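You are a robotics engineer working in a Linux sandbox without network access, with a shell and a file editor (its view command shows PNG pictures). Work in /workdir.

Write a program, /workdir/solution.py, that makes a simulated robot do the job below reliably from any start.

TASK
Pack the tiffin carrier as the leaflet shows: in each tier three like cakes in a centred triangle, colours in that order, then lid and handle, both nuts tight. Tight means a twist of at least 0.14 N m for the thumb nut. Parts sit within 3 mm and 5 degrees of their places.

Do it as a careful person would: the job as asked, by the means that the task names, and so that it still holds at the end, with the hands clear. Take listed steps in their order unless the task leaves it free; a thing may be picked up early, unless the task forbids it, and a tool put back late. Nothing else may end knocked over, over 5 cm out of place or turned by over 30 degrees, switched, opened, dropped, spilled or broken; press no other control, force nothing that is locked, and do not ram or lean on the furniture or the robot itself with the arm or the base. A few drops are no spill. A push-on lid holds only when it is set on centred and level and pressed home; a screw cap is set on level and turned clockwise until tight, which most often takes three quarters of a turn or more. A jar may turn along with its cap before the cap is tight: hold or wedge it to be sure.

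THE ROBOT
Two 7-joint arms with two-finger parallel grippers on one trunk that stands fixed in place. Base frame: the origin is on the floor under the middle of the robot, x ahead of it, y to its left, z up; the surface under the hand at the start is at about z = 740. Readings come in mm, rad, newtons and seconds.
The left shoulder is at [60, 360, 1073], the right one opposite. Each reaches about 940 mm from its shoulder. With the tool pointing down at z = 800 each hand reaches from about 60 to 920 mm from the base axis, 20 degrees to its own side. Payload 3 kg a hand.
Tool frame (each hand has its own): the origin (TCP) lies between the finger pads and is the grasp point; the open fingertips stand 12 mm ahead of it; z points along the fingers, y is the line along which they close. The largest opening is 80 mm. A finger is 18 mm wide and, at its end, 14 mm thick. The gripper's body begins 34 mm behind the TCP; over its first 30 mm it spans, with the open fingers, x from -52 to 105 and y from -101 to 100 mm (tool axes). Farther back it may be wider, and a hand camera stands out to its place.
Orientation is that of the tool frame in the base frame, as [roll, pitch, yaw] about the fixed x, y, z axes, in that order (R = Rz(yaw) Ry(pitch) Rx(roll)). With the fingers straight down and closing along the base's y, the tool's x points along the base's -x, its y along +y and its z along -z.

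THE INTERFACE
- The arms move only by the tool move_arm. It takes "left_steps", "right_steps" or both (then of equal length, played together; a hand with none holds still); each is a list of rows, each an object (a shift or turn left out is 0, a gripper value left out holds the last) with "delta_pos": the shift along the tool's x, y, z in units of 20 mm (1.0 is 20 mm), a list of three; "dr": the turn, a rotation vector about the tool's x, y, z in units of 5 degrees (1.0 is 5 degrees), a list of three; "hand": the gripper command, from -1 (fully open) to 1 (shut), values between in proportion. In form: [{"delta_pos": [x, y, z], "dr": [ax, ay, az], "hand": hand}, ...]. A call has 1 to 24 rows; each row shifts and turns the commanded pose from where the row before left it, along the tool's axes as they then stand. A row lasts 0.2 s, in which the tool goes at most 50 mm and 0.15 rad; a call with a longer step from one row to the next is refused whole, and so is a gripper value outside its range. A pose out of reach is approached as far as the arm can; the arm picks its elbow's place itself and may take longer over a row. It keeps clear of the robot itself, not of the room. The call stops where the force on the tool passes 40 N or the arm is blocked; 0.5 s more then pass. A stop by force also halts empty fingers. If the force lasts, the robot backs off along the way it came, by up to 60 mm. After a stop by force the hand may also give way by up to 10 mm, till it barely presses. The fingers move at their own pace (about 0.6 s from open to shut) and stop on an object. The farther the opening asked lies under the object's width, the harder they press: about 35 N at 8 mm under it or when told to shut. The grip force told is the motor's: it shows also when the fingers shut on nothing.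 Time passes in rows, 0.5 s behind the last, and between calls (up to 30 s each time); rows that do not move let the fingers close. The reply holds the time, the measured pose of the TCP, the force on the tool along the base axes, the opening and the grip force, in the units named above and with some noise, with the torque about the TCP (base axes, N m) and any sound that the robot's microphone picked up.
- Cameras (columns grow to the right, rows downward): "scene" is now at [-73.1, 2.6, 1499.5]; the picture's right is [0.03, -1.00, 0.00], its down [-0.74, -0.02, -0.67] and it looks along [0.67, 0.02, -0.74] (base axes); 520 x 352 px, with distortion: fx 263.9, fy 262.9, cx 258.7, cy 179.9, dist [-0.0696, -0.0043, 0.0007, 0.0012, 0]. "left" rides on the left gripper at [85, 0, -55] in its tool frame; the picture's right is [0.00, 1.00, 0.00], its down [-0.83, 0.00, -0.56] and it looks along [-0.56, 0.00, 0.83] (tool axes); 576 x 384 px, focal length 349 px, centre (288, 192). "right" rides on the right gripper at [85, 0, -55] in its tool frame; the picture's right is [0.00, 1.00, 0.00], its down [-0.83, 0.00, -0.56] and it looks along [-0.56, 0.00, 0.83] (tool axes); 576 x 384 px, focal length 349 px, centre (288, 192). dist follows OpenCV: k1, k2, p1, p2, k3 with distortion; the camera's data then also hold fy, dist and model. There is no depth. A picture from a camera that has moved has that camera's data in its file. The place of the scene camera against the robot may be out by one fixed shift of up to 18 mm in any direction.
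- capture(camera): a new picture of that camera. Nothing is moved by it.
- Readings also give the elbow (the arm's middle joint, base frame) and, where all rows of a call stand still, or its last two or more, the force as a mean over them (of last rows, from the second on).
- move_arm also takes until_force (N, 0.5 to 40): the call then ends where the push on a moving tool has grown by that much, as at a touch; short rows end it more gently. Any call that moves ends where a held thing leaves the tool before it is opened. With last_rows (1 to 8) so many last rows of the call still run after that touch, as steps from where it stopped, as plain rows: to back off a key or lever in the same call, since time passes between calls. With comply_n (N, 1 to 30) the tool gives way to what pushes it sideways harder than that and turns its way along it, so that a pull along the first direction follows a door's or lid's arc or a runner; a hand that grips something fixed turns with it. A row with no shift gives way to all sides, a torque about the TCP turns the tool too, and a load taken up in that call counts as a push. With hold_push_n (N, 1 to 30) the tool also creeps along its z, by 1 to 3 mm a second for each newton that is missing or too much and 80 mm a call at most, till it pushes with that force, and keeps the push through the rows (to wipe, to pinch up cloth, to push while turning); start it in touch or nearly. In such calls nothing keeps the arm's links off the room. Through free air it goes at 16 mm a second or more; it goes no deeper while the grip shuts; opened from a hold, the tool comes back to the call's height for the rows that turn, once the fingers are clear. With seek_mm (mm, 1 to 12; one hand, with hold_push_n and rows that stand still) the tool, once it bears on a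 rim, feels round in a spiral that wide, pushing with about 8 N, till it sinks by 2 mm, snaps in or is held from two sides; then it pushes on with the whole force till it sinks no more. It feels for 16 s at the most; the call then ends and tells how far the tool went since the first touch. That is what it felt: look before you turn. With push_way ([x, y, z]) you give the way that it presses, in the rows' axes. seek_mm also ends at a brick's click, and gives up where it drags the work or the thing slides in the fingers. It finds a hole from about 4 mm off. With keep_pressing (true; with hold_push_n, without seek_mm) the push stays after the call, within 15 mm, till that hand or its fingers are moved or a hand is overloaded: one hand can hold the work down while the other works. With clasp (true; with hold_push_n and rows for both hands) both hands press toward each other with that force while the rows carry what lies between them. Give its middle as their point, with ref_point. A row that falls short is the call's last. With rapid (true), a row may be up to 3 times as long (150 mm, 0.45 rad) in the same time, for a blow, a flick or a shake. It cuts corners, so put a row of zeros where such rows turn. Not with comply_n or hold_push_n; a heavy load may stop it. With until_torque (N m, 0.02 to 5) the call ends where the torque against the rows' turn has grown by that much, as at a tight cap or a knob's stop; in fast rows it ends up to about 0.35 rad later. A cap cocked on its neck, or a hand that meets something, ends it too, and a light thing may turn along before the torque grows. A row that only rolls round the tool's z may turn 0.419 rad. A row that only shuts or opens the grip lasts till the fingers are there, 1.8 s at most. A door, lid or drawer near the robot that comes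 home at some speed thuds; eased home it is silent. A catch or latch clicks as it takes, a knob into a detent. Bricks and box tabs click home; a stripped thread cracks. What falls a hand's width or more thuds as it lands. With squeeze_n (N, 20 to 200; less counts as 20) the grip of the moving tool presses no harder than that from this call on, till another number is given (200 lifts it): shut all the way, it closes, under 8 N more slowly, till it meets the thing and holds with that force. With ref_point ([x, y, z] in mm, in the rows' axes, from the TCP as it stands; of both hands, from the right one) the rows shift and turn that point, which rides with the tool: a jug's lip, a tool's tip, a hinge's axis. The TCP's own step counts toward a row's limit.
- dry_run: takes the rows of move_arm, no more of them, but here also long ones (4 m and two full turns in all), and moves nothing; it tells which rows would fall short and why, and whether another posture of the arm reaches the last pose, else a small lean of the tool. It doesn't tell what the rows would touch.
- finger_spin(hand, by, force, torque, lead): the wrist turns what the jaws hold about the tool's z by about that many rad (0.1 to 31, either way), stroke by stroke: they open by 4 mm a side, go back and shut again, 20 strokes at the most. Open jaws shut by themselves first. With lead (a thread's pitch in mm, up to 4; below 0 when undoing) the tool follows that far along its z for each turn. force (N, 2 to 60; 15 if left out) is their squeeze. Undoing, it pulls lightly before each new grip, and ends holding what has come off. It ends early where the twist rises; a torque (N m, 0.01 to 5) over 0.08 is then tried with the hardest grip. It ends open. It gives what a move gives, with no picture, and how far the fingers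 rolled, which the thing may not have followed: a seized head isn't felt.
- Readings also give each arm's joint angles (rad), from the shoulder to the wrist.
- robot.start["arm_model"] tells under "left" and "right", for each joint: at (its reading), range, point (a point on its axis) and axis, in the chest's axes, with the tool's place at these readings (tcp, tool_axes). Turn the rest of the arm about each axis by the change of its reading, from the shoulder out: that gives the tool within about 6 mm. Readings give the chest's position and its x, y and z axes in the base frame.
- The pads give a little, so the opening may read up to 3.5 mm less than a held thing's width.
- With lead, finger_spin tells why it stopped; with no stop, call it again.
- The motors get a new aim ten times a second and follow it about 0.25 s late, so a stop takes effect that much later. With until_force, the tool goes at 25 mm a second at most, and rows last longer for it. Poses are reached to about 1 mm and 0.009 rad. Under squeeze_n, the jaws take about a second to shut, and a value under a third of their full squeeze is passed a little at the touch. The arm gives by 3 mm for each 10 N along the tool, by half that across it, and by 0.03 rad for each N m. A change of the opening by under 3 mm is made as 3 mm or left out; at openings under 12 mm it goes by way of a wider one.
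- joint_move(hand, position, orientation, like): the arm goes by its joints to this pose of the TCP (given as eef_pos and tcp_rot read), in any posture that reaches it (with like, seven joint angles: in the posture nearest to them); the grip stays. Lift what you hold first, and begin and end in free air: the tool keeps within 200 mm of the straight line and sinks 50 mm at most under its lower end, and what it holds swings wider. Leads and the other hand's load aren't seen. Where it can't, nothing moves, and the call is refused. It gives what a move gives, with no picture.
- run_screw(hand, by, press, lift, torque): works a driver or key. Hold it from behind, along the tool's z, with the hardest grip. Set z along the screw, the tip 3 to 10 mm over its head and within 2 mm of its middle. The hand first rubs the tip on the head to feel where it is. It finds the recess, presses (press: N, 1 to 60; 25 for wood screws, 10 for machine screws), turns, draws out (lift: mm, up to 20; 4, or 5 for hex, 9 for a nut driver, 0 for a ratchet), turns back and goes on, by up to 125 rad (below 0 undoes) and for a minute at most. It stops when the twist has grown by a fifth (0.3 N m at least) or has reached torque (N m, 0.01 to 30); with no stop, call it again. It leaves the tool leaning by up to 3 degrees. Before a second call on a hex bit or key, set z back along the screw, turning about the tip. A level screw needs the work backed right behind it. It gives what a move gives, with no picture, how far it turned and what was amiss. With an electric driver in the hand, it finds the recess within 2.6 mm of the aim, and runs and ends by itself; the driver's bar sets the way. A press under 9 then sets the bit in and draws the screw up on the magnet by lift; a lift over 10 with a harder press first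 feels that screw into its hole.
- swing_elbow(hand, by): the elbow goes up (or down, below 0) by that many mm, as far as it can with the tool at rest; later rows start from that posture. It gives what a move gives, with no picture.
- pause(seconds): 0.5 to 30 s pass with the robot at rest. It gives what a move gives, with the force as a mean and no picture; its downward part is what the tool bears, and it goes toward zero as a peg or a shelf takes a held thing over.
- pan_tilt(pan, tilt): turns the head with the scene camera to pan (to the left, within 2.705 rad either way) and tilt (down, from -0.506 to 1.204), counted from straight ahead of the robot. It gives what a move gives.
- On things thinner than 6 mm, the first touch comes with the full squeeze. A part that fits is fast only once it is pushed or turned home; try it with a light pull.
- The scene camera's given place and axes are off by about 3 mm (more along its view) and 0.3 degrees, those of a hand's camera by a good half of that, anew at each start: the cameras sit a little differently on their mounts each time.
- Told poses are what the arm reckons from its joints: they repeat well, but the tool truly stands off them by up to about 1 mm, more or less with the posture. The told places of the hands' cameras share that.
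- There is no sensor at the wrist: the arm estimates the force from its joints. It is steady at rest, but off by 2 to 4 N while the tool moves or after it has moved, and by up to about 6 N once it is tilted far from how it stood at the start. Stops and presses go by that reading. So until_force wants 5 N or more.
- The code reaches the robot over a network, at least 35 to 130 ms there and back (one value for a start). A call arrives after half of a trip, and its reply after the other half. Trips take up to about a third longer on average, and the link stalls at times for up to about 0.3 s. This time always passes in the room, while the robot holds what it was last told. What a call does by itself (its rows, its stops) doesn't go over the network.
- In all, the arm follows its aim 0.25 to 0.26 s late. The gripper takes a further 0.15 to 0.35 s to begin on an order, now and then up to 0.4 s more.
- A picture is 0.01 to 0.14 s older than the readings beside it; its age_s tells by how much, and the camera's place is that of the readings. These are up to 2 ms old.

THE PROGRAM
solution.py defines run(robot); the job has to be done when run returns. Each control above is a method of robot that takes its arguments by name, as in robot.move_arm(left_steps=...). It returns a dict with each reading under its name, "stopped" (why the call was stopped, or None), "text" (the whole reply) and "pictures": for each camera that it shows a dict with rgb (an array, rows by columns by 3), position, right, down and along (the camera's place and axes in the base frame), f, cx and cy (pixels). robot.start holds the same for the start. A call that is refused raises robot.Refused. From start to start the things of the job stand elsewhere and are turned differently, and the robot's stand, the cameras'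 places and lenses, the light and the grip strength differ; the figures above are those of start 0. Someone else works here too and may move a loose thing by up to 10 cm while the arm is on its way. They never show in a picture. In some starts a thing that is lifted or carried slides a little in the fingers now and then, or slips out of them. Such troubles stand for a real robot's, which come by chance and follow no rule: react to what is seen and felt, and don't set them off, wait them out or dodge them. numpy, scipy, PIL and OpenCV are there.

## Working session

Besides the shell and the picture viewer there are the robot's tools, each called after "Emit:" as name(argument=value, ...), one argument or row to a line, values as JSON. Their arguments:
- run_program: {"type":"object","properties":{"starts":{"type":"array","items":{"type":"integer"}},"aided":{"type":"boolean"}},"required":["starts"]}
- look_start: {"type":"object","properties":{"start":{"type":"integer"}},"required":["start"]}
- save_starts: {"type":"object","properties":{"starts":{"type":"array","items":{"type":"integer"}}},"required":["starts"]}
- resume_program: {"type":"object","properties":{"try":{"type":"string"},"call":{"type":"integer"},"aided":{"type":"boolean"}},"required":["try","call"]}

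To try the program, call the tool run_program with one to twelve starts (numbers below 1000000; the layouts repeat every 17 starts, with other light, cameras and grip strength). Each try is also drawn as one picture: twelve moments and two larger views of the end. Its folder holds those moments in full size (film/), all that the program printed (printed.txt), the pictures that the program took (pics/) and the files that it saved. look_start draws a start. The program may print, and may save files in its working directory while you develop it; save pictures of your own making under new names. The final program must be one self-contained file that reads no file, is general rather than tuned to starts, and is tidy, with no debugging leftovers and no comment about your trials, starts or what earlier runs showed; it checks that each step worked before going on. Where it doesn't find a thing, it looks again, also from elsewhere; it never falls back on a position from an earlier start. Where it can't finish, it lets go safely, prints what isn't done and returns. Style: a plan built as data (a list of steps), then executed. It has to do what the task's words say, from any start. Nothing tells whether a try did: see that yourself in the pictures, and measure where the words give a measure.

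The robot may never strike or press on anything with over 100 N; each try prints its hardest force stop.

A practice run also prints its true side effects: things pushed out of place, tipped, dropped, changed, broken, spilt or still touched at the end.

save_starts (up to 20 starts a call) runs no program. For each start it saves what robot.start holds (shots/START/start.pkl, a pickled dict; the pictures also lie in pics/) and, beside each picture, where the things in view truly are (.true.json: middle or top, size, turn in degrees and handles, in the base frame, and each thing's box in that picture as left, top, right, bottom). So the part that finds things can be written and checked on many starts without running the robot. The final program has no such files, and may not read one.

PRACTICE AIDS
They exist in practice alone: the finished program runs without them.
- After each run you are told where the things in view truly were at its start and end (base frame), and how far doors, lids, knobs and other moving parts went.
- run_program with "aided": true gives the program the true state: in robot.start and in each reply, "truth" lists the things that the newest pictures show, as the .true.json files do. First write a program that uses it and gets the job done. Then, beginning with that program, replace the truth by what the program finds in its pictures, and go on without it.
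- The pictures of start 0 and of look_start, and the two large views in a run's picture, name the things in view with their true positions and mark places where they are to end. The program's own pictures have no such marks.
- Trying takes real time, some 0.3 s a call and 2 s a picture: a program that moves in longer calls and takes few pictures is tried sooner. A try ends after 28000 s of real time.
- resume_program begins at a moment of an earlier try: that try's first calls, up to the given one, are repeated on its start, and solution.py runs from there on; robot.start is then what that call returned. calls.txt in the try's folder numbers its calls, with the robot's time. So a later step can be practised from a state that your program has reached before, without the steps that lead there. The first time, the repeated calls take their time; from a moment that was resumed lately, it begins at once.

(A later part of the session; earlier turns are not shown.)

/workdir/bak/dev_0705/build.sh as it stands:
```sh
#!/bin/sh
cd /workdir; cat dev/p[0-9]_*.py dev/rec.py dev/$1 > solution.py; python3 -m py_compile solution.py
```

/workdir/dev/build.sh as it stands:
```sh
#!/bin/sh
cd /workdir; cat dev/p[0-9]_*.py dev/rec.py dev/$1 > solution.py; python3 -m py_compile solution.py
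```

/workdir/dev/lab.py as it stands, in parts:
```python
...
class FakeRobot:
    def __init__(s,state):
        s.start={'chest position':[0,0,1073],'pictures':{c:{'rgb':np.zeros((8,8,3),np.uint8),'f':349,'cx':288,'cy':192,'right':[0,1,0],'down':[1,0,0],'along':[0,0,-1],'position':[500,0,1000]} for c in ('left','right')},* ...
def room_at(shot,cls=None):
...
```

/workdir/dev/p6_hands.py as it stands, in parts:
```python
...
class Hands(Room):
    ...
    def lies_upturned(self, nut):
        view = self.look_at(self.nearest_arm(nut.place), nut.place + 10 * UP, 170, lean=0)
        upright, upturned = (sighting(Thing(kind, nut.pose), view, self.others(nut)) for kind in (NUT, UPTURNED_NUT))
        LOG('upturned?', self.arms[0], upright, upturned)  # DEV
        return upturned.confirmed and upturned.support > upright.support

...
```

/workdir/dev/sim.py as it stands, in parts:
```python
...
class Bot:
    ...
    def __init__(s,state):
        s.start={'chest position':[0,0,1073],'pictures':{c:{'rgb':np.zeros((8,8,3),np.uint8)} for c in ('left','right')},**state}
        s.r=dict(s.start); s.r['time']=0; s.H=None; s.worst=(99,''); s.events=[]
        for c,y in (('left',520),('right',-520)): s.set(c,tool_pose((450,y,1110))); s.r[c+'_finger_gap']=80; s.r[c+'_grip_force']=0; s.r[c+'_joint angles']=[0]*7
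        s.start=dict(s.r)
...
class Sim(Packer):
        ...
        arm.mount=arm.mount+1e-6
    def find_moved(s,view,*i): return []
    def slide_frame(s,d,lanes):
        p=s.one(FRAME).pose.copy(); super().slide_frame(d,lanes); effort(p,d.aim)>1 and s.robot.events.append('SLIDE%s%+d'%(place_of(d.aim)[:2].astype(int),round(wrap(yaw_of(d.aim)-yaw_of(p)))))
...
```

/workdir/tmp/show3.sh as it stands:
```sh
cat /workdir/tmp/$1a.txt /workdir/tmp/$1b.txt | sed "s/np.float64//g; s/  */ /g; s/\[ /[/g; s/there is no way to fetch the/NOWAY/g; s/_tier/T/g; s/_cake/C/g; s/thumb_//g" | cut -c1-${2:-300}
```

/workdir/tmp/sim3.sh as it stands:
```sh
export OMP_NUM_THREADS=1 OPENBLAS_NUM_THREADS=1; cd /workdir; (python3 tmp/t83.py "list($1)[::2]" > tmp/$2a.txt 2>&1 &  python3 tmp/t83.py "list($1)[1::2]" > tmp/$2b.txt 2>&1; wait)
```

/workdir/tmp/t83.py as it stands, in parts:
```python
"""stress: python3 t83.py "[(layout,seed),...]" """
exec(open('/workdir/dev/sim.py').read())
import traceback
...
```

```bash
cd /workdir; sed -n 291,530p dev/p6_hands.py
```

```text
            return any(self.picks(fallen, where, GRIPS[fallen.kind].fine))

        if not tippable(fallen.pose):
            self.set_aside(fallen, {}, suits=tippable)
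        self.set_aside(fallen, {}, attitude=NEARLY_UPRIGHT @ inverse(LYING[kind]))
        standing = Thing(kind, levelled(fallen.pose @ LYING[kind]))
        self.things = [*self.others(fallen), standing]
        self.ground(standing)
        self.locate(self.nearest_arm(standing.place), standing)

    def lies_upturned(self, nut):
        view = self.look_at(self.nearest_arm(nut.place), nut.place + 10 * UP, 170, lean=0)
        upright, upturned = (sighting(Thing(kind, nut.pose), view, self.others(nut)) for kind in (NUT, UPTURNED_NUT))
        LOG('upturned?', self.arms[0], upright, upturned)  # DEV
        return upturned.confirmed and upturned.support > upright.support

    def turn_onto_rim(self, nut):
        """Tips a nut that lies upside down so far over that it drops onto its rim when let go."""
        def way_from(where):
            return cheapest(self.picks(nut, where, GRIPS[nut.kind].fine))

        nut.kind = UPTURNED_NUT
        if not way_from(nut.pose):
            self.set_aside(nut, {}, suits=way_from)
        way = self.take(nut, lambda: way_from(nut.pose))
        if not way:
            raise Trouble('the thumb nut cannot be turned over')
        upturned = pose(nut.place + NUT_TOP * UP, heading_of(way.tool) + 90, roll=180)
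        nut.kind, nut.pose = FALLEN_NUT, upturned @ inverse(ON_ITS_RIM)
        way.arm.take_up(nut)
        self.lift(way.arm)
        self.stand_anywhere(way.arm, NEARLY_ON_RIM)

    def stand(self, arm, goal):
        self.travel(arm, raised(goal @ inverse(arm.hold), 25))
        self.check_grip(arm)
        self.lower(arm, goal)
        self.let_go(arm)

    def stand_anywhere(self, arm, attitude=AS_IT_LIES):
        """Stands the load on the best free spot that the hand can get down to, if there is one."""
        load, cloud = arm.load, self.cloud(arm.load)
        for spot in self.free_spots(load, [arm]):
            put = self.stance(arm, load.kind, spot @ attitude, inverse(arm.hold), GRIPS[load.kind].released, cloud)
            if put:
                self.stand(arm, put.tool @ arm.hold)
                return

    def free_hand(self, arm):
        """Stands whatever the hand still carries on the table, and takes the hand out of the way."""
        if arm.load and arm.load.place[2] > TABLE + TRAY_TOP + 2 and (arm.holding or self.has_load(arm)):
            arm.move(raised(arm.pose, 15), stride=5)
            self.stand_anywhere(arm)
        if arm.holding or arm.load:
            arm.set_gap(arm.gap + 9)
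        arm.load = None
        self.park(arm)

    def withdraw(self):
        for arm in sorted(self.arms, key=lambda arm: arm.place[2]):
            self.free_hand(arm)

    def calibrate(self, arm, thing):
        """Finds how the camera truly sits on the hand, by viewing a thing from several sides."""
        screens, middle = self.others(thing), thing.place + thing.kind.height / 3 * UP
        views = [self.look_at(arm, middle, 270, aside * arm.sign, lean)
                 for aside, lean in ((80, -12), (0, 15), (0, -25), (-90, -12), (-175, -12))]
        # A camera that is off along its line of sight shows the thing as if it stood higher or lower.
        guesses = [Thing(thing.kind, raised(thing.pose, rise)) for rise in (0, -6, 6)]
        sightings = [max((sighting(guess, view, screens, side=10) for guess in guesses), key=lambda found: found.seen)
                     for view in views]
        correction = fit({thing: STANDING}, views, screens, view_spread=0.3, mount_spread=2,
                         drifts=[thing.place - found.place for found in sightings])
        if not thing.confirmed or thing.seen < 0.85 * sum(found.seen for found in sightings):
            raise Trouble(f'the views of the {thing.kind.name} do not agree')
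        arm.mount = arm.mount + correction
        LOG('mount', arm, arm.mount * [1, 1, 1, 57.3, 57.3, 57.3], thing)  # DEV


# ---------------------------------------------------------------- making room for the carrier

RODS = FRAME.skin[FRAME.skin[:, 2] > DISH_RIM + 1]
FRAME_OUTLINE = np.vstack([circle(65, 0, 36), *(circle(14, 0, 8, (x, 0)) for x in HOLES)])


def effort(start, end):
    """How far the frame's rim travels from one pose to another."""
    return norm(twist_between(start, end) * (1, 1, 0, 0, 0, 90))


def slide_poses(start, end):
    twist = twist_between(start, end)
    return [nudged(start, share * twist) for share in np.linspace(0, 1, int(effort(start, end) / 20) + 2)]


def track_of(start, end):
    """Points on the table that the frame passes over."""
    return np.vstack([carried(where, FRAME_OUTLINE) for where in slide_poses(start, end)])[:, :2]


def goals_around(start):
    return [shifted(start, (x, y, 0)) @ pose(yaw=turn)
            for x in range(-300, 61, 20) for y in range(-360, 361, 20) for turn in (0, -45, 45, -90, 90)]


class Site(Hands):
    """Slides the frame, which is too heavy to be carried by its rim, to where the hands can work on it."""

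    def within_grasp(self, thing):
        """A search for a lane by which a hand gets at the thing past given points, other loose things apart."""
        gap, fixed = GRIPS[thing.kind].opened, self.cloud(self.one(FRAME), *self.packed, *self.movable())
        lanes = [functools.partial(self.clearance, arm, tool, gap) for arm, tool in self.approaches(thing)]

        def lane_past(points):
            found = next((lane for lane in lanes if lane(points) > 8 and lane(fixed) > 3), None)
            lanes.sort(key=lambda lane: lane is not found)
            return found
        return lane_past

    def strain_at(self, site):
        """How much the arms would have to stretch for a carrier at this site."""
        centre, *rods = carried(site, [(x, 0, 0) for x in (0, *HOLES)])
        near, far = sorted(level_distance(centre, arm.shoulder) for arm in self.arms)
        rod = max(min(level_distance(rod, arm.shoulder) for arm in self.arms) for rod in rods)
        return 8 * max(0, far - EASY_REACH) + 15 * max(0, rod - ROD_REACH, near - EASY_REACH)

    def slide_grip(self, goal, gone=(), margin=1.0):
        """The best grip that slides the frame all the way to the goal, once some things are gone; or None."""
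        frame = self.one(FRAME)
        cloud, poses = self.cloud(frame, *self.packed, *gone), slide_poses(frame.pose, goal)

        def leads_there(pick):
            arm, tools = pick.arm, [where @ inverse(frame.pose) @ pick.tool for where in poses]
            wrist_flips = np.abs(np.diff([arm.wrist_turn(tool) for tool in tools])).max() > 90
            if wrist_flips or min(map(arm.ease, tools)) < 2 * margin:
                return False
            return all(self.clearance(arm, tool, pick.gap, np.vstack([cloud, carried(where, RODS)])) > margin
                       for tool, where in zip(tools, poses))

        part = next(iter(self.packed_of(HANDLE)), frame)
        picks = self.picks(part, part.pose, GRIPS[part.kind].grasps, *gone)
        return next(filter(leads_there, sorted(picks, key=lambda pick: pick.cost + tilt_of(pick.tool))), None)

    def plan_slide(self, lanes_past, strain, drawback):
        """The best goal for the frame, with the things on its track.

        strain(goal) and drawback(goal, those things) add to the cost of the slide itself.
        """
        frame, best = self.one(FRAME), Clearing(np.inf, self.one(FRAME).pose, [])
        feet = {thing: cKDTree(thing.skin[:, :2]) for thing in self.others(frame, *self.packed)}
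        yielding = {thing for thing, lane_past in lanes_past.items() if lane_past(frame.skin)}
        standing = track_of(frame.pose, frame.pose)
        margins = {thing: min(foot.query(standing)[0].min() - 1, 30 if thing in yielding else 14)
                   for thing, foot in feet.items()}
        goals = goals_around(frame.pose)
        efforts = np.array([effort(frame.pose, goal) for goal in goals])
        costs = efforts / 2 + 60 * (efforts > 1) + [strain(goal) + 10 * self.whim() for goal in goals]
        for cost, goal in sorted(zip(costs, goals), key=lambda choice: choice[0]):
            if cost >= best.cost:
                break
            track = track_of(frame.pose, goal)
            blockers = [thing for thing, foot in feet.items()
                        if foot.query(track, distance_upper_bound=30)[0].min() < margins[thing]]
            cost += sum(100 + 300 * self.refusals[thing.kind] for thing in blockers)
            if cost < best.cost and set(blockers) <= yielding and self.inside_table(place_of(goal)) > 100:
                cost += drawback(goal, blockers)
                if cost < best.cost and (effort(frame.pose, goal) < 1 or self.slide_grip(goal, blockers, margin=3.5)):
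                    best = Clearing(cost, goal, blockers)
        return best

    def plan_detour(self, lanes_past):
        """A slide to where neither the tray nor the leaflet stands between the frame and a good site."""
        frame = self.one(FRAME)
        fixtures = cKDTree(self.cloud(frame, *self.movable())[:, :2])

        def passable(start, end):
            return fixtures.query(track_of(start, end), distance_upper_bound=30)[0].min() > 20

        sites = sorted(goals_around(frame.pose), key=lambda site: self.strain_at(site) + effort(frame.pose, site) / 2)
        site = next((site for site in sites if passable(site, site)), frame.pose)
        return self.plan_slide(lanes_past, lambda _: 0, lambda goal, _: 0 if passable(goal, site) else np.inf)

    def slide_frame(self, slide, lanes):
        frame, start = self.one(FRAME), self.one(FRAME).pose
        if effort(start, slide.aim) < 1:
            return
        track = cKDTree(track_of(start, slide.aim))

        def off_track(points):
            return track.query(points[:, :2])[0].min() - 30

        for thing in sorted(slide.blockers, key=lambda thing: thing.place[0]):
            if off_track(thing.skin) < 0:
                self.set_aside(thing, {**lanes, frame: off_track})
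        way = self.take(frame, lambda: self.slide_grip(slide.aim) if effort(start, frame.pose) < 10 else None)
        if not way or min(off_track(thing.skin) for thing in self.others(frame)) < -28:
            raise Trouble('the frame cannot be slid as planned')
        for where in slide_poses(frame.pose, slide.aim):
            way.arm.move(where @ inverse(way.arm.hold), stride=8)
        self.let_go(way.arm)
        self.locate(way.arm, frame)

    def make_room(self):
        """Chooses the carrier's site and slides the frame there, having fetched what the carrier would hem in."""
        frame = self.one(FRAME)

        def hemmed_in(site, gone):
            carrier = carried(site, CARRIER.skin)
            return [thing for thing, lane_past in lanes_past.items()
                    if thing not in gone and not lane_past(carrier) and lane_past(carrier[:0])]

        def burden(site, gone):
            return sum(100 if lanes_past[thing](frame.skin) else 400 for thing in hemmed_in(site, gone))

        for rounds_left in range(9, -1, -1):
            lanes_past = {thing: self.within_grasp(thing) for thing in self.movable()}
            slide = self.plan_slide(lanes_past, self.strain_at, burden)
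            if rounds_left and self.strain_at(slide.aim) > 250:
                detour = self.plan_detour(lanes_past)
                if effort(frame.pose, detour.aim) > 1:
                    self.slide_frame(detour, {})
                    continue
            self.site = Thing(CARRIER, slide.aim)
            trapped = hemmed_in(slide.aim, slide.blockers)
            thing = min(trapped, key=lambda thing: not lanes_past[thing](frame.skin), default=None)
            if not thing or not rounds_left:
                break
            lane_past = lanes_past[thing]
            siding = self.plan_slide(lanes_past, lambda _: 0,
                                     lambda goal, _: 0 if lane_past(carried(goal, FRAME.skin)) else np.inf)
            self.slide_frame(siding, {thing: lane_past(carried(siding.aim, FRAME.skin))})
            self.set_aside(thing, {})
        self.slide_frame(slide, {})
```

```bash
cd /workdir; cat dev/p7_pack.py
```

```text
# ---------------------------------------------------------------- packing

# How far a thing may be off in a fit: a part of the carrier, one just set down, one in the hand.
NUDGED, JUST_SET, CAKE_SET = (1.5, 0.4, 0.1, 0.5), (3, 2, 1, 2), (3, 0.02, 0.1, 1)
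IN_HAND, CAKE_IN_HAND = (2, 2, 1.5, 3), (0.2, 0.3, 0.1, 1)
THREADING_TRIES = [(0, 0, 0)] * 3 + [(1.3, 0, 0), (-1.3, 0, 0), (0, 1.3, 0), (0, -1.3, 0)]
STROKE, TIGHT, TIGHT_ENOUGH = 114.0, 0.2, 0.16


class Packer(Site):
    """Builds the carrier up, one part at a time."""

    def __init__(self, robot):
        super().__init__(robot)
        self.retakes = Counter()

    def find_parts(self):
        for shift in ((0, 0, 0), (-40, 60, -30), (30, -70, 10)):
            self.survey(vec(*shift))
            if self.packed:
                self.find_carrier()
            if not self.missing():
                return
        raise Trouble('not found: ' + ', '.join(self.missing()))

    def gauge_cameras(self):
        for arm in self.arms:
            big = [thing for thing in self.things if thing.kind in (FRAME, *TIERS)]
            nearest = min(big, key=lambda thing: level_distance(thing.place, arm.shoulder) + 100 * self.whim())
            self.calibrate(arm, nearest)

    def ready_frame(self):
        self.make_room()
        frame = self.one(FRAME)
        for arm in self.arms:
            self.calibrate(arm, frame)
        if toward(yaw_of(frame.pose) + 90)[0] < 0:
            frame.pose = frame.pose @ pose(yaw=180)
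        self.packed, self.site = [frame], Thing(CARRIER, frame.pose)

    def find_carrier(self):
        """Finds the carrier anew, and any cake that has fallen into its top tier."""
        top = self.carrier()[-1]
        arm = self.nearest_arm(top.place)
        views = [self.look_at(arm, top.place + 30 * UP, 300, aside * arm.sign, -25) for aside in (10, -80)]
        chart = Chart(views, top.place - 200, top.place + 200)
        top_kind = FITTED_HANDLE if top.kind is HANDLE else top.kind
        found = next(self.recognise(top_kind, chart, self.others(*self.packed), top.place[2]), None)
        if found:
            self.follow(top, found.pose)
        for kind in CAKES if top.kind in TIERS else ():
            for cake in self.recognise(kind, chart, self.things, top.place[2] + TIER_FLOOR):
                if kind.name in self.missing() and level_distance(cake.place, top.place) < 50:
                    self.things.append(cake)
                    self.packed.append(cake)
        self.inspect(arm)

    def recover(self):
        """Frees both hands and takes stock afresh; an empty frame may have to be drawn near again."""
        self.restlessness = 3.0
        self.withdraw()
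        unfilled = len(self.packed) == 1
        if unfilled:
            self.packed = []
        self.find_parts()
        if self.packed_of(HANDLE):
            self.ready_nuts()
        for kind, fallen_kind in FALLEN.items():
            for fallen in self.loose(fallen_kind):
                self.stand_up(fallen, kind)
        if unfilled:
            self.ready_frame()

    def ready_nuts(self):
        """Sees to nuts that have come to lie too near the carrier to be gripped, or upside down."""
        for nut in self.movable():
            if not any(self.picks(nut, nut.pose, GRIPS[nut.kind].grasps, *self.movable())):
                self.draw_carrier_from(nut)
        for nut in filter(self.lies_upturned, self.loose(NUT)):
            self.turn_onto_rim(nut)
            self.withdraw()
            self.find_parts()

    def draw_carrier_from(self, thing):
        """Slides the carrier by its handle until a hand can get at the thing."""
        frame, lane_past = self.one(FRAME), self.within_grasp(thing)
        slide = self.plan_slide({}, self.strain_at,
                                lambda goal, _: 0 if lane_past(carried(goal, CARRIER.skin)) else np.inf)
        way = slide.cost < np.inf and self.slide_grip(slide.aim)
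        if not way:
            raise Trouble(f'the {thing.kind.name} lies out of reach')
        arm, grasp = way.arm, inverse(frame.pose) @ way.tool
        self.make_way_for(arm)
        self.travel(arm, raised(way.tool, 50))
        arm.set_gap(way.gap)
        self.close_on(arm, self.one(HANDLE), way.tool)
        arm.load = None
        for where in slide_poses(frame.pose, slide.aim):
            arm.move(where @ grasp, stride=8)
            self.follow(frame, where)
        arm.set_gap(way.gap)
        arm.move(raised(arm.pose, 45), stride=12)
        self.find_carrier()
        self.site = Thing(CARRIER, frame.pose)

    def carrier(self):
        """The parts by which the carrier's place is told: the frame, the top of the stack and the handle."""
        stack = sorted((thing for thing in self.packed if thing.kind in (*TIERS, LID)), key=lambda part: part.place[2])
        return [self.one(FRAME), *stack[-1:], *self.packed_of(HANDLE)]

    def follow(self, part, where, but=()):
        """Shifts and turns the packed things over the table so that this part comes to `where`."""
        turn = wrap(yaw_of(where) - yaw_of(part.pose), 180) if part.kind.period else 0
        change = pose(place_of(where) * (1, 1, 0), turn) @ pose(-part.place * (1, 1, 0))
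        for thing in self.packed:
            if thing not in but:
                thing.pose = change @ thing.pose

    def centre_frame(self, part):
        """Takes the frame, of which little shows, to stand right under a part that its rods hold."""
        frame = self.one(FRAME)
        self.follow(frame, pose(part.place, yaw_of((part if part.kind.period else frame).pose)), but=self.others(frame))

    def fit_carrier(self, views, fresh=()):
        """Measures the carrier anew, together with fresh parts that have just been set on it."""
        parts = [part for part in self.carrier() if part not in fresh]
        frame, top, known = parts[0], parts[-1], {thing: thing.pose for thing in self.packed}
        if level_distance(frame.place, top.place) > (4 if top.kind is LID else 2.5):
            self.centre_frame(top)
        shift = common_shift(parts, views[0], self.things, side=7)
        if norm(shift) > 1.2:
            self.follow(top, shifted(top.pose, shift))
        if self.packed_of(NUT) and len(views) > 1:
            # Tightening a nut may have turned the handle against the frame.
            fit({top: JUST_SET}, views, self.others(top), view_spread=0.2)
            self.centre_frame(top)
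            search(frame, views, self.others(frame), side=1.5, yaw=1)
        for thing in fresh:
            if thing.kind in CAKES:
                self.ground(thing)
            search(thing, views[:1], self.others(thing), side=6)
        freedom = dict.fromkeys(parts, NUDGED)
        freedom.update({thing: CAKE_SET if thing.kind in CAKES else JUST_SET for thing in fresh})
        before = Thing(top.kind, top.pose)
        fit(freedom, views, self.others(*freedom), view_spread=0.2)
        self.follow(before, top.pose, but=freedom)
        LOG('carrier', self.arms[0], *freedom)  # DEV
        if not max(parts, key=lambda part: part.seen).confirmed:
            for thing, where in known.items():
                thing.pose = where
            raise Trouble('the carrier is not where it was')

    def inspect(self, arm, fresh=()):
        top = self.carrier()[-1].place * (1, 1, 0.5) + (TABLE + ROD_TOP) / 2 * UP
        self.fit_carrier([self.look_at(arm, top, 230, aside * arm.sign, -22) for aside in (10, -80)], fresh)

    def sight_load(self, arm):
        """Measures how the load sits in the fingers; returns the view and how far the load had tipped."""
        self.check_grip(arm)
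        view, load = arm.look(), arm.load
        kept, slid = Thing(load.kind, load.pose), Thing(load.kind, load.pose)
        search_in_hand(slid, view, GRIPS[load.kind].play)
        for trial in (kept, slid):
            fit({trial: CAKE_IN_HAND if load.kind in CAKES else IN_HAND}, [view])
        best = slid if slid.seen > 1.15 * kept.seen else kept
        LOG('sight', arm, load, kept, slid)  # DEV
        if not best.confirmed:
            raise Trouble(f'the {load.kind.name} cannot be made out in the hand')
        tipped = math.degrees(norm(twist_between(load.pose, best.pose)[3:]))
        load.pose = best.pose
        arm.take_up(load)
        return view, tipped

    def thread(self, arm, over_seat):
        """Gets the load's holes over the tips of the rods, taking aim anew and a little aside after each miss."""
        load = arm.load
        meeting = ROD_TOP - (EAR_UNDER if load.kind in TIERS else 0)

        def sunk(depth):
            return arm.place[2] < over_seat(meeting - depth)[2, 3]

        for misses, aside in enumerate(THREADING_TRIES):
            if misses > 1 and load.kind is NUT:
                # A rod hardly shows against the handle, so the later tries go by the hole round it.
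                self.centre_frame(self.one(HANDLE))
            aside = carried(pose(yaw=heading_of(arm.pose)), aside)
            arm.settle(shifted(over_seat(meeting + 7), aside), within=0.45)
            LOG('aligned', arm, twist_between(arm.pose, over_seat(meeting + 7)) * [1, 1, 1, 57, 57, 57])  # DEV
            caught = arm.press(shifted(over_seat(meeting - 9), aside), 6 if load.kind is NUT else 8, stride=2)
            level = self.sight_load(arm)[1] < 2.5
            LOG('engaged', arm, caught, load)  # DEV
            if level and load.kind is not NUT and not caught:
                return
            if level and load.kind is NUT and caught:
                if not sunk(3.1):
                    # A clockwise turn under a light push lets the nut find the thread, which then holds it.
                    turned = arm.pose @ pose(yaw=np.clip(WRIST_RANGE + arm.wrist_turn(arm.pose), 5, 40))
                    arm.play(arm.rows(turned, stride=16) + [{}], hold_push_n=6)
                    LOG('twisted', arm, load)  # DEV
                if sunk(2):
                    return
            arm.move(over_seat(meeting + 18), stride=8)
            self.fit_carrier([self.sight_load(arm)[0]])
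        raise Trouble(f'the {load.kind.name} does not go onto the rods')

    def put(self, arm, base, seat):
        """Brings the load over its seat, aligns it by sight and lowers it there."""
        load, frame = arm.load, self.one(FRAME)

        def over_seat(height):
            goal = levelled(base.pose) @ seat
            return raised(goal, frame.place[2] + height - goal[2, 3]) @ inverse(arm.hold)

        self.travel(arm, over_seat(OVER_RODS))
        self.fit_carrier([self.sight_load(arm)[0]])
        if load.kind.period or load.kind is NUT:
            self.thread(arm, over_seat)
        else:
            arm.settle(over_seat(ROD_TOP + 4), within=0.8)
            arm.move(over_seat(base.place[2] - frame.place[2] + TIER_RIM + 12), stride=15)
            self.fit_carrier([self.sight_load(arm)[0]])
        if load.kind is not NUT:
            self.lower(arm, levelled(base.pose) @ seat)
        LOG('seated', arm, carried(inverse(base.pose), load.place))  # DEV
        self.let_go(arm)
        load.pose = levelled(base.pose) @ pose(place_of(seat))
        self.packed.append(load)

    def bring(self, kind, base, seat, stray=None):
        """Takes the stray, or else the handiest loose thing of a kind, to a seat on the base; returns the arm."""
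        def way_from(where, thing):
            goal = raised(levelled(base.pose) @ pose(seat), CAKE_DROP * (kind in CAKES))
            return self.transfer(thing, where, [goal], GRIPS[kind].fine)

        def direct_way(thing):
            return None if self.on_tray_edge(thing) else way_from(thing.pose, thing)

        if not stray and not self.loose(kind):
            raise Trouble(f'no {kind.name} stands ready')
        thing = stray or min(self.loose(kind), key=lambda thing: getattr(direct_way(thing), 'cost', np.inf))
        for _ in range(4):
            way = direct_way(thing)
            if way and (kind.period or kind is NUT):
                self.inspect(way.arm)
            way = way and self.take(thing, lambda: direct_way(thing))
            if way:
                self.packed = [other for other in self.packed if other is not thing]
                self.lift(way.arm)
                self.put(way.arm, base, pose(seat, yaw_of(way.goal) - yaw_of(base.pose)))
                return way.arm
            if thing in self.packed:
                break
            LOG('staging', self.arms[0], thing)  # DEV
            self.clear_way(thing, {})
            if not direct_way(thing):
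                self.set_aside(thing, {}, suits=lambda spot: way_from(spot, thing))
        raise Trouble(f'no arm can pack the {kind.name}')

    def fill(self, kind, base_kind, seats):
        """Brings things of a kind to their seats on the base until each seat is seen to be filled."""
        base = self.one(base_kind)

        def sits(thing, seat):
            miss = carried(inverse(levelled(base.pose)), thing.place) - seat
            tolerance = 4.5 if kind.period else min(3.0, 2.2 + 0.4 * self.retakes[thing])
            return thing.confirmed and norm(miss[:2]) < tolerance and abs(miss[2]) < 2.5 and tilt_of(thing.pose) < 3

        placed = self.packed_of(kind)
        if placed:
            self.inspect(self.nearest_arm(base.place), placed)
        for _ in range(len(seats) + 5):
            strays = [thing for thing in placed if not any(sits(thing, seat) for seat in seats)]
            empty = [seat for seat in seats if not any(sits(thing, seat) for thing in placed)]
            LOG('fill', self.arms[0], kind.name, [np.round(carried(inverse(levelled(base.pose)), t.place), 1).tolist() for t in placed], len(strays))  # DEV
            if not empty:
                return
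            if strays:
                empty.sort(key=lambda seat: norm(carried(base.pose, seat) - strays[0].place))
                self.retakes[strays[0]] += 1
            arm = self.bring(kind, base, empty[0], *strays[:1])
            placed = self.packed_of(kind)
            self.inspect(arm, placed)
        raise Trouble(f'a {kind.name} does not stay in its place')

    def sight_nut(self, arm, nut, tool):
        """Measures a nut, and the carrier that may have turned along with it; returns its height over the handle."""
        views, handle, known = [], self.one(HANDLE), nut.place
        for turn in (STROKE, 0):
            self.travel(arm, raised(tool @ pose(yaw=turn), 45))
            views.append(arm.look())
        search(nut, views, side=7)
        turned = Thing(HANDLE, shifted(handle.pose, nut.place - known))
        search(turned, views, [nut], yaw=40, pivot=nut.place)
        search(turned, views, [nut], side=2, yaw=1)
        fit({nut: (3, 5, 1, 1), turned: JUST_SET}, views, self.packed_of(NUT), view_spread=0.2)
        LOG('nut', arm, nut, turned)  # DEV
        if not nut.confirmed:
            self.packed.remove(nut)
        if not (nut.confirmed and turned.confirmed):
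            raise Trouble('the thumb nut is not seen on its rod')
        self.follow(handle, turned.pose, but=[nut])
        return nut.place[2] - turned.place[2] - BAR_TOP

    def screw_down(self, arm, nut, grasp, turns):
        """Turns a nut stroke by stroke until it stalls twice running; after so many turns it must be down."""
        start, turned, stalls = nut.pose, 0.0, 0
        while stalls < 2:
            if turned > turns + 2:
                raise Trouble('the thumb nut does not grow tight')
            arm.move(grasp())
            reply = arm.call('finger_spin', hand=arm.side, by=math.radians(STROKE), lead=THREAD_PITCH,
                             torque=TIGHT if turned < turns + 0.5 else TIGHT_ENOUGH)
            LOG('stroke', arm, reply['fingers rolled'], reply['stopped'])  # DEV
            if reply['stopped'] and 'twist' not in reply['stopped']:
                raise Trouble(f'the thumb nut cannot be turned: {reply["stopped"]}')
            stalls = stalls + 1 if reply['stopped'] else 0
            turned += reply['fingers rolled'] / math.tau
            nut.pose = raised(start, -THREAD_PITCH * min(turned, turns - 1))

    def fasten(self, x):
        """Sets a nut on the rod at x and turns it tight, in strokes that keep the fingers off the handle."""
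        frame = self.one(FRAME)

        def nut_on_rod():
            rod = carried(frame.pose, (x, 0, 0))
            return next((nut for nut in self.packed_of(NUT) if level_distance(nut.place, rod) < 20), None)

        def stroke_start(heading):
            return tool_pose(nut.place + NUT_GRIP * UP, heading + STROKE / 2)

        def stroke_ease(way):
            return min(way[0].ease(stroke_start(way[1] - turn)) for turn in (0, STROKE / 2, STROKE))

        if not nut_on_rod():
            self.bring(NUT, frame, vec(x, 0, NUT_START))
        nut = nut_on_rod()
        headings = yaw_of(frame.pose), yaw_of(frame.pose) + 180
        arm, heading = max(itertools.product(self.arms, headings), key=stroke_ease)
        grasp = functools.partial(stroke_start, heading)
        self.make_way_for(arm)
        arm.set_gap(GRIPS[NUT].opened)
        height = self.sight_nut(arm, nut, grasp())
        arm.settle(raised(grasp(), 15), within=0.8)
        if arm.press(grasp(), 8):
            raise Trouble('the fingers met something above the thumb nut')
        arm.settle(grasp())
        self.screw_down(arm, nut, grasp, height / THREAD_PITCH)
        arm.move(raised(arm.pose, 45), stride=12)
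        if self.sight_nut(arm, nut, grasp()) > 4:
            raise Trouble('the thumb nut is not down on the handle')
```

```bash
cd /workdir; python3 - <<'E'
p='dev/sim.py'; s=open(p).read()
s=s.replace("{'rgb':np.zeros((8,8,3),np.uint8)} for c in ('left','right')},**state}","{'rgb':np.zeros((8,8,3),np.uint8),'f':349,'cx':288,'cy':192,'right':[0,1,0],'down':[1,0,0],'along':[0,0,-1],'position':[500,0,1000]} for c in ('left','right')},**state}")
s=s.replace("        s.r=dict(s.start); s.r['time']=0;","        s.start['pictures']={c:{'rgb':np.zeros((8,8,3),np.uint8),'f':349,'cx':288,'cy':192,'right':[0,1,0],'down':[1,0,0],'along':[0,0,-1],'position':[500,0,1000]} for c in ('left','right')}\n        s.r=dict(s.start); s.r['time']=0;")
s=s.replace("    def find_moved(s,view,*i): return []","    def find_moved(s,view,*i): return []\n    def lies_upturned(s,nut): return False")
open(p,'w').write(s)
E
timeout 560 sh tmp/sim3.sh "[(k,0) for k in range(17)]" m1; sh tmp/show3.sh m1 260
```

```text
(0, 0) ok 1213s cpu 44s site [644 103] strain 47 nut[743 -331]>[659 -99] nut[858 352]>[760 360]
(2, 0) ok 1348s cpu 51s site [616 10] strain 0 handle[576 -10]>[740 420] SLIDE[616 10]+0 nut[793 -150]>[719 -379] redC[818 -46]>[800 -100] nut[861 336]>[760 340]
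(4, 0) ok 1531s cpu 64s site [555 -6] strain 0 redC[502 62]>[740 380] handle[567 36]>[580 340] SLIDE[555 -6]+0 redC[514 -456]>[539 -540] greenC[831 15]>[719 139] yellowC[891 -298]>[739 -260] nut[893 335]>[760 340]
(6, 0) ok 1324s cpu 37s site [678 45] strain 0 SLIDE[678 45]-45 greenC[672 -446]>[759 -440] nut[880 468]>[760 439] nut[869 -296]>[759 -360]
(8, 0) ok 1302s cpu 49s site [650 -10] strain 0 redC[796 64]>[740 200] yellowC[652 -165]>[719 199]
(10, 0) ok 1392s cpu 46s site [691 0] strain 0 redC[485 -265]>[700 220] greenC[555 -468]>[539 -540] yellowC[491 -99]>[500 -59]
(12, 0) ok 1330s cpu 37s site [652 74] strain 0 handle[590 118]>[600 440] SLIDE[652 74]+0 redC[700 -310]>[659 -500] nut[890 -63]>[780 -179]
(14, 0) ok 1306s cpu 36s site [702 3] strain 0 pinkT[749 -127]>[600 360] SLIDE[702 3]+0 greenC[611 -274]>[679 219]
(16, 0) ok 1313s cpu 54s site [585 39] strain 0 SLIDE[585 39]+0 greenC[540 -289]>[639 -179] yellowC[399 -397]>[640 -180]
(1, 0) ok 1253s cpu 45s site [627 89] strain 0 SLIDE[627 89]+0 greenC[794 -43]>[720 -119]
(3, 0) ok 1588s cpu 128s site [660 70] strain 0 greenT[809 325]>[720 400] SLIDE[800 190]+0 greenC[871 22]>[719 279] SLIDE[820 30]+0 nut[896 168]>[819 240] handle[614 94]>[619 579] SLIDE[660 70]+45 redC[540 -92]>[560 179] pinkT[849 -155]>[820 -119]
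(5, 0) ok 1216s cpu 49s site [652 118] strain 172 nut[771 -8]>[680 -100]
(7, 0) ok 1280s cpu 44s site [669 36] strain 0 SLIDE[669 36]+0 yellowC[498 -399]>[440 -19] nut[658 -343]>[620 -180]
(9, 0) ok 1519s cpu 137s site [615 122] strain 0 lid[574 363]>[579 399] SLIDE[695 222]+45 pinkT[788 -79]>[540 699] nut[876 101]>[740 -19] handle[559 164]>[540 519] SLIDE[615 122]+0 redC[818 166]>[499 300] nut[740 -19]>[760 300] nut[840 -212]>[740 -219]
(11, 0) ok 1411s cpu 83s site [641 -38] strain 0 SLIDE[641 -38]+0 redC[447 -285]>[720 199] yellowC[608 -327]>[459 -100] nut[749 -52]>[739 -279] nut[642 124]>[600 180]
(13, 0) ok 1236s cpu 47s site [611 130] strain 0 handle[587 142]>[740 459] SLIDE[611 130]+45
```

```bash
cd /workdir; pkill -f t83.py; timeout 400 sh tmp/sim3.sh "[(15,0),(15,1)]" m2; sh tmp/show3.sh m2 260; sh dev/build.sh full.py; cat dev/full.py
```

```text
(15, 0) ok 1499s cpu 52s site [680 40] strain 0 handle[623 51]>[640 339] SLIDE[680 40]+0 pinkT[839 -274]>[819 -320] redC[861 -105]>[760 -220] greenC[711 -460]>[720 -539] greenC[590 -451]>[600 -540] nut[873 340]>[760 340]
(15, 1) ok 1725s cpu 65s site [679 42] strain 0 handle[622 52]>[639 339] SLIDE[679 42]+0 * yellowC[660 -280]>[540 -80] yellowC[661 -165]>[779 219] greenC[771 -141]>[779 -159] redC[860 -105]>[760 -380] greenC[712 -460]>[720 -540] greenC[589 -447]>[600 -540] nut
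_run = run
def run(robot):
    try: _run(robot)
    finally: save()
```

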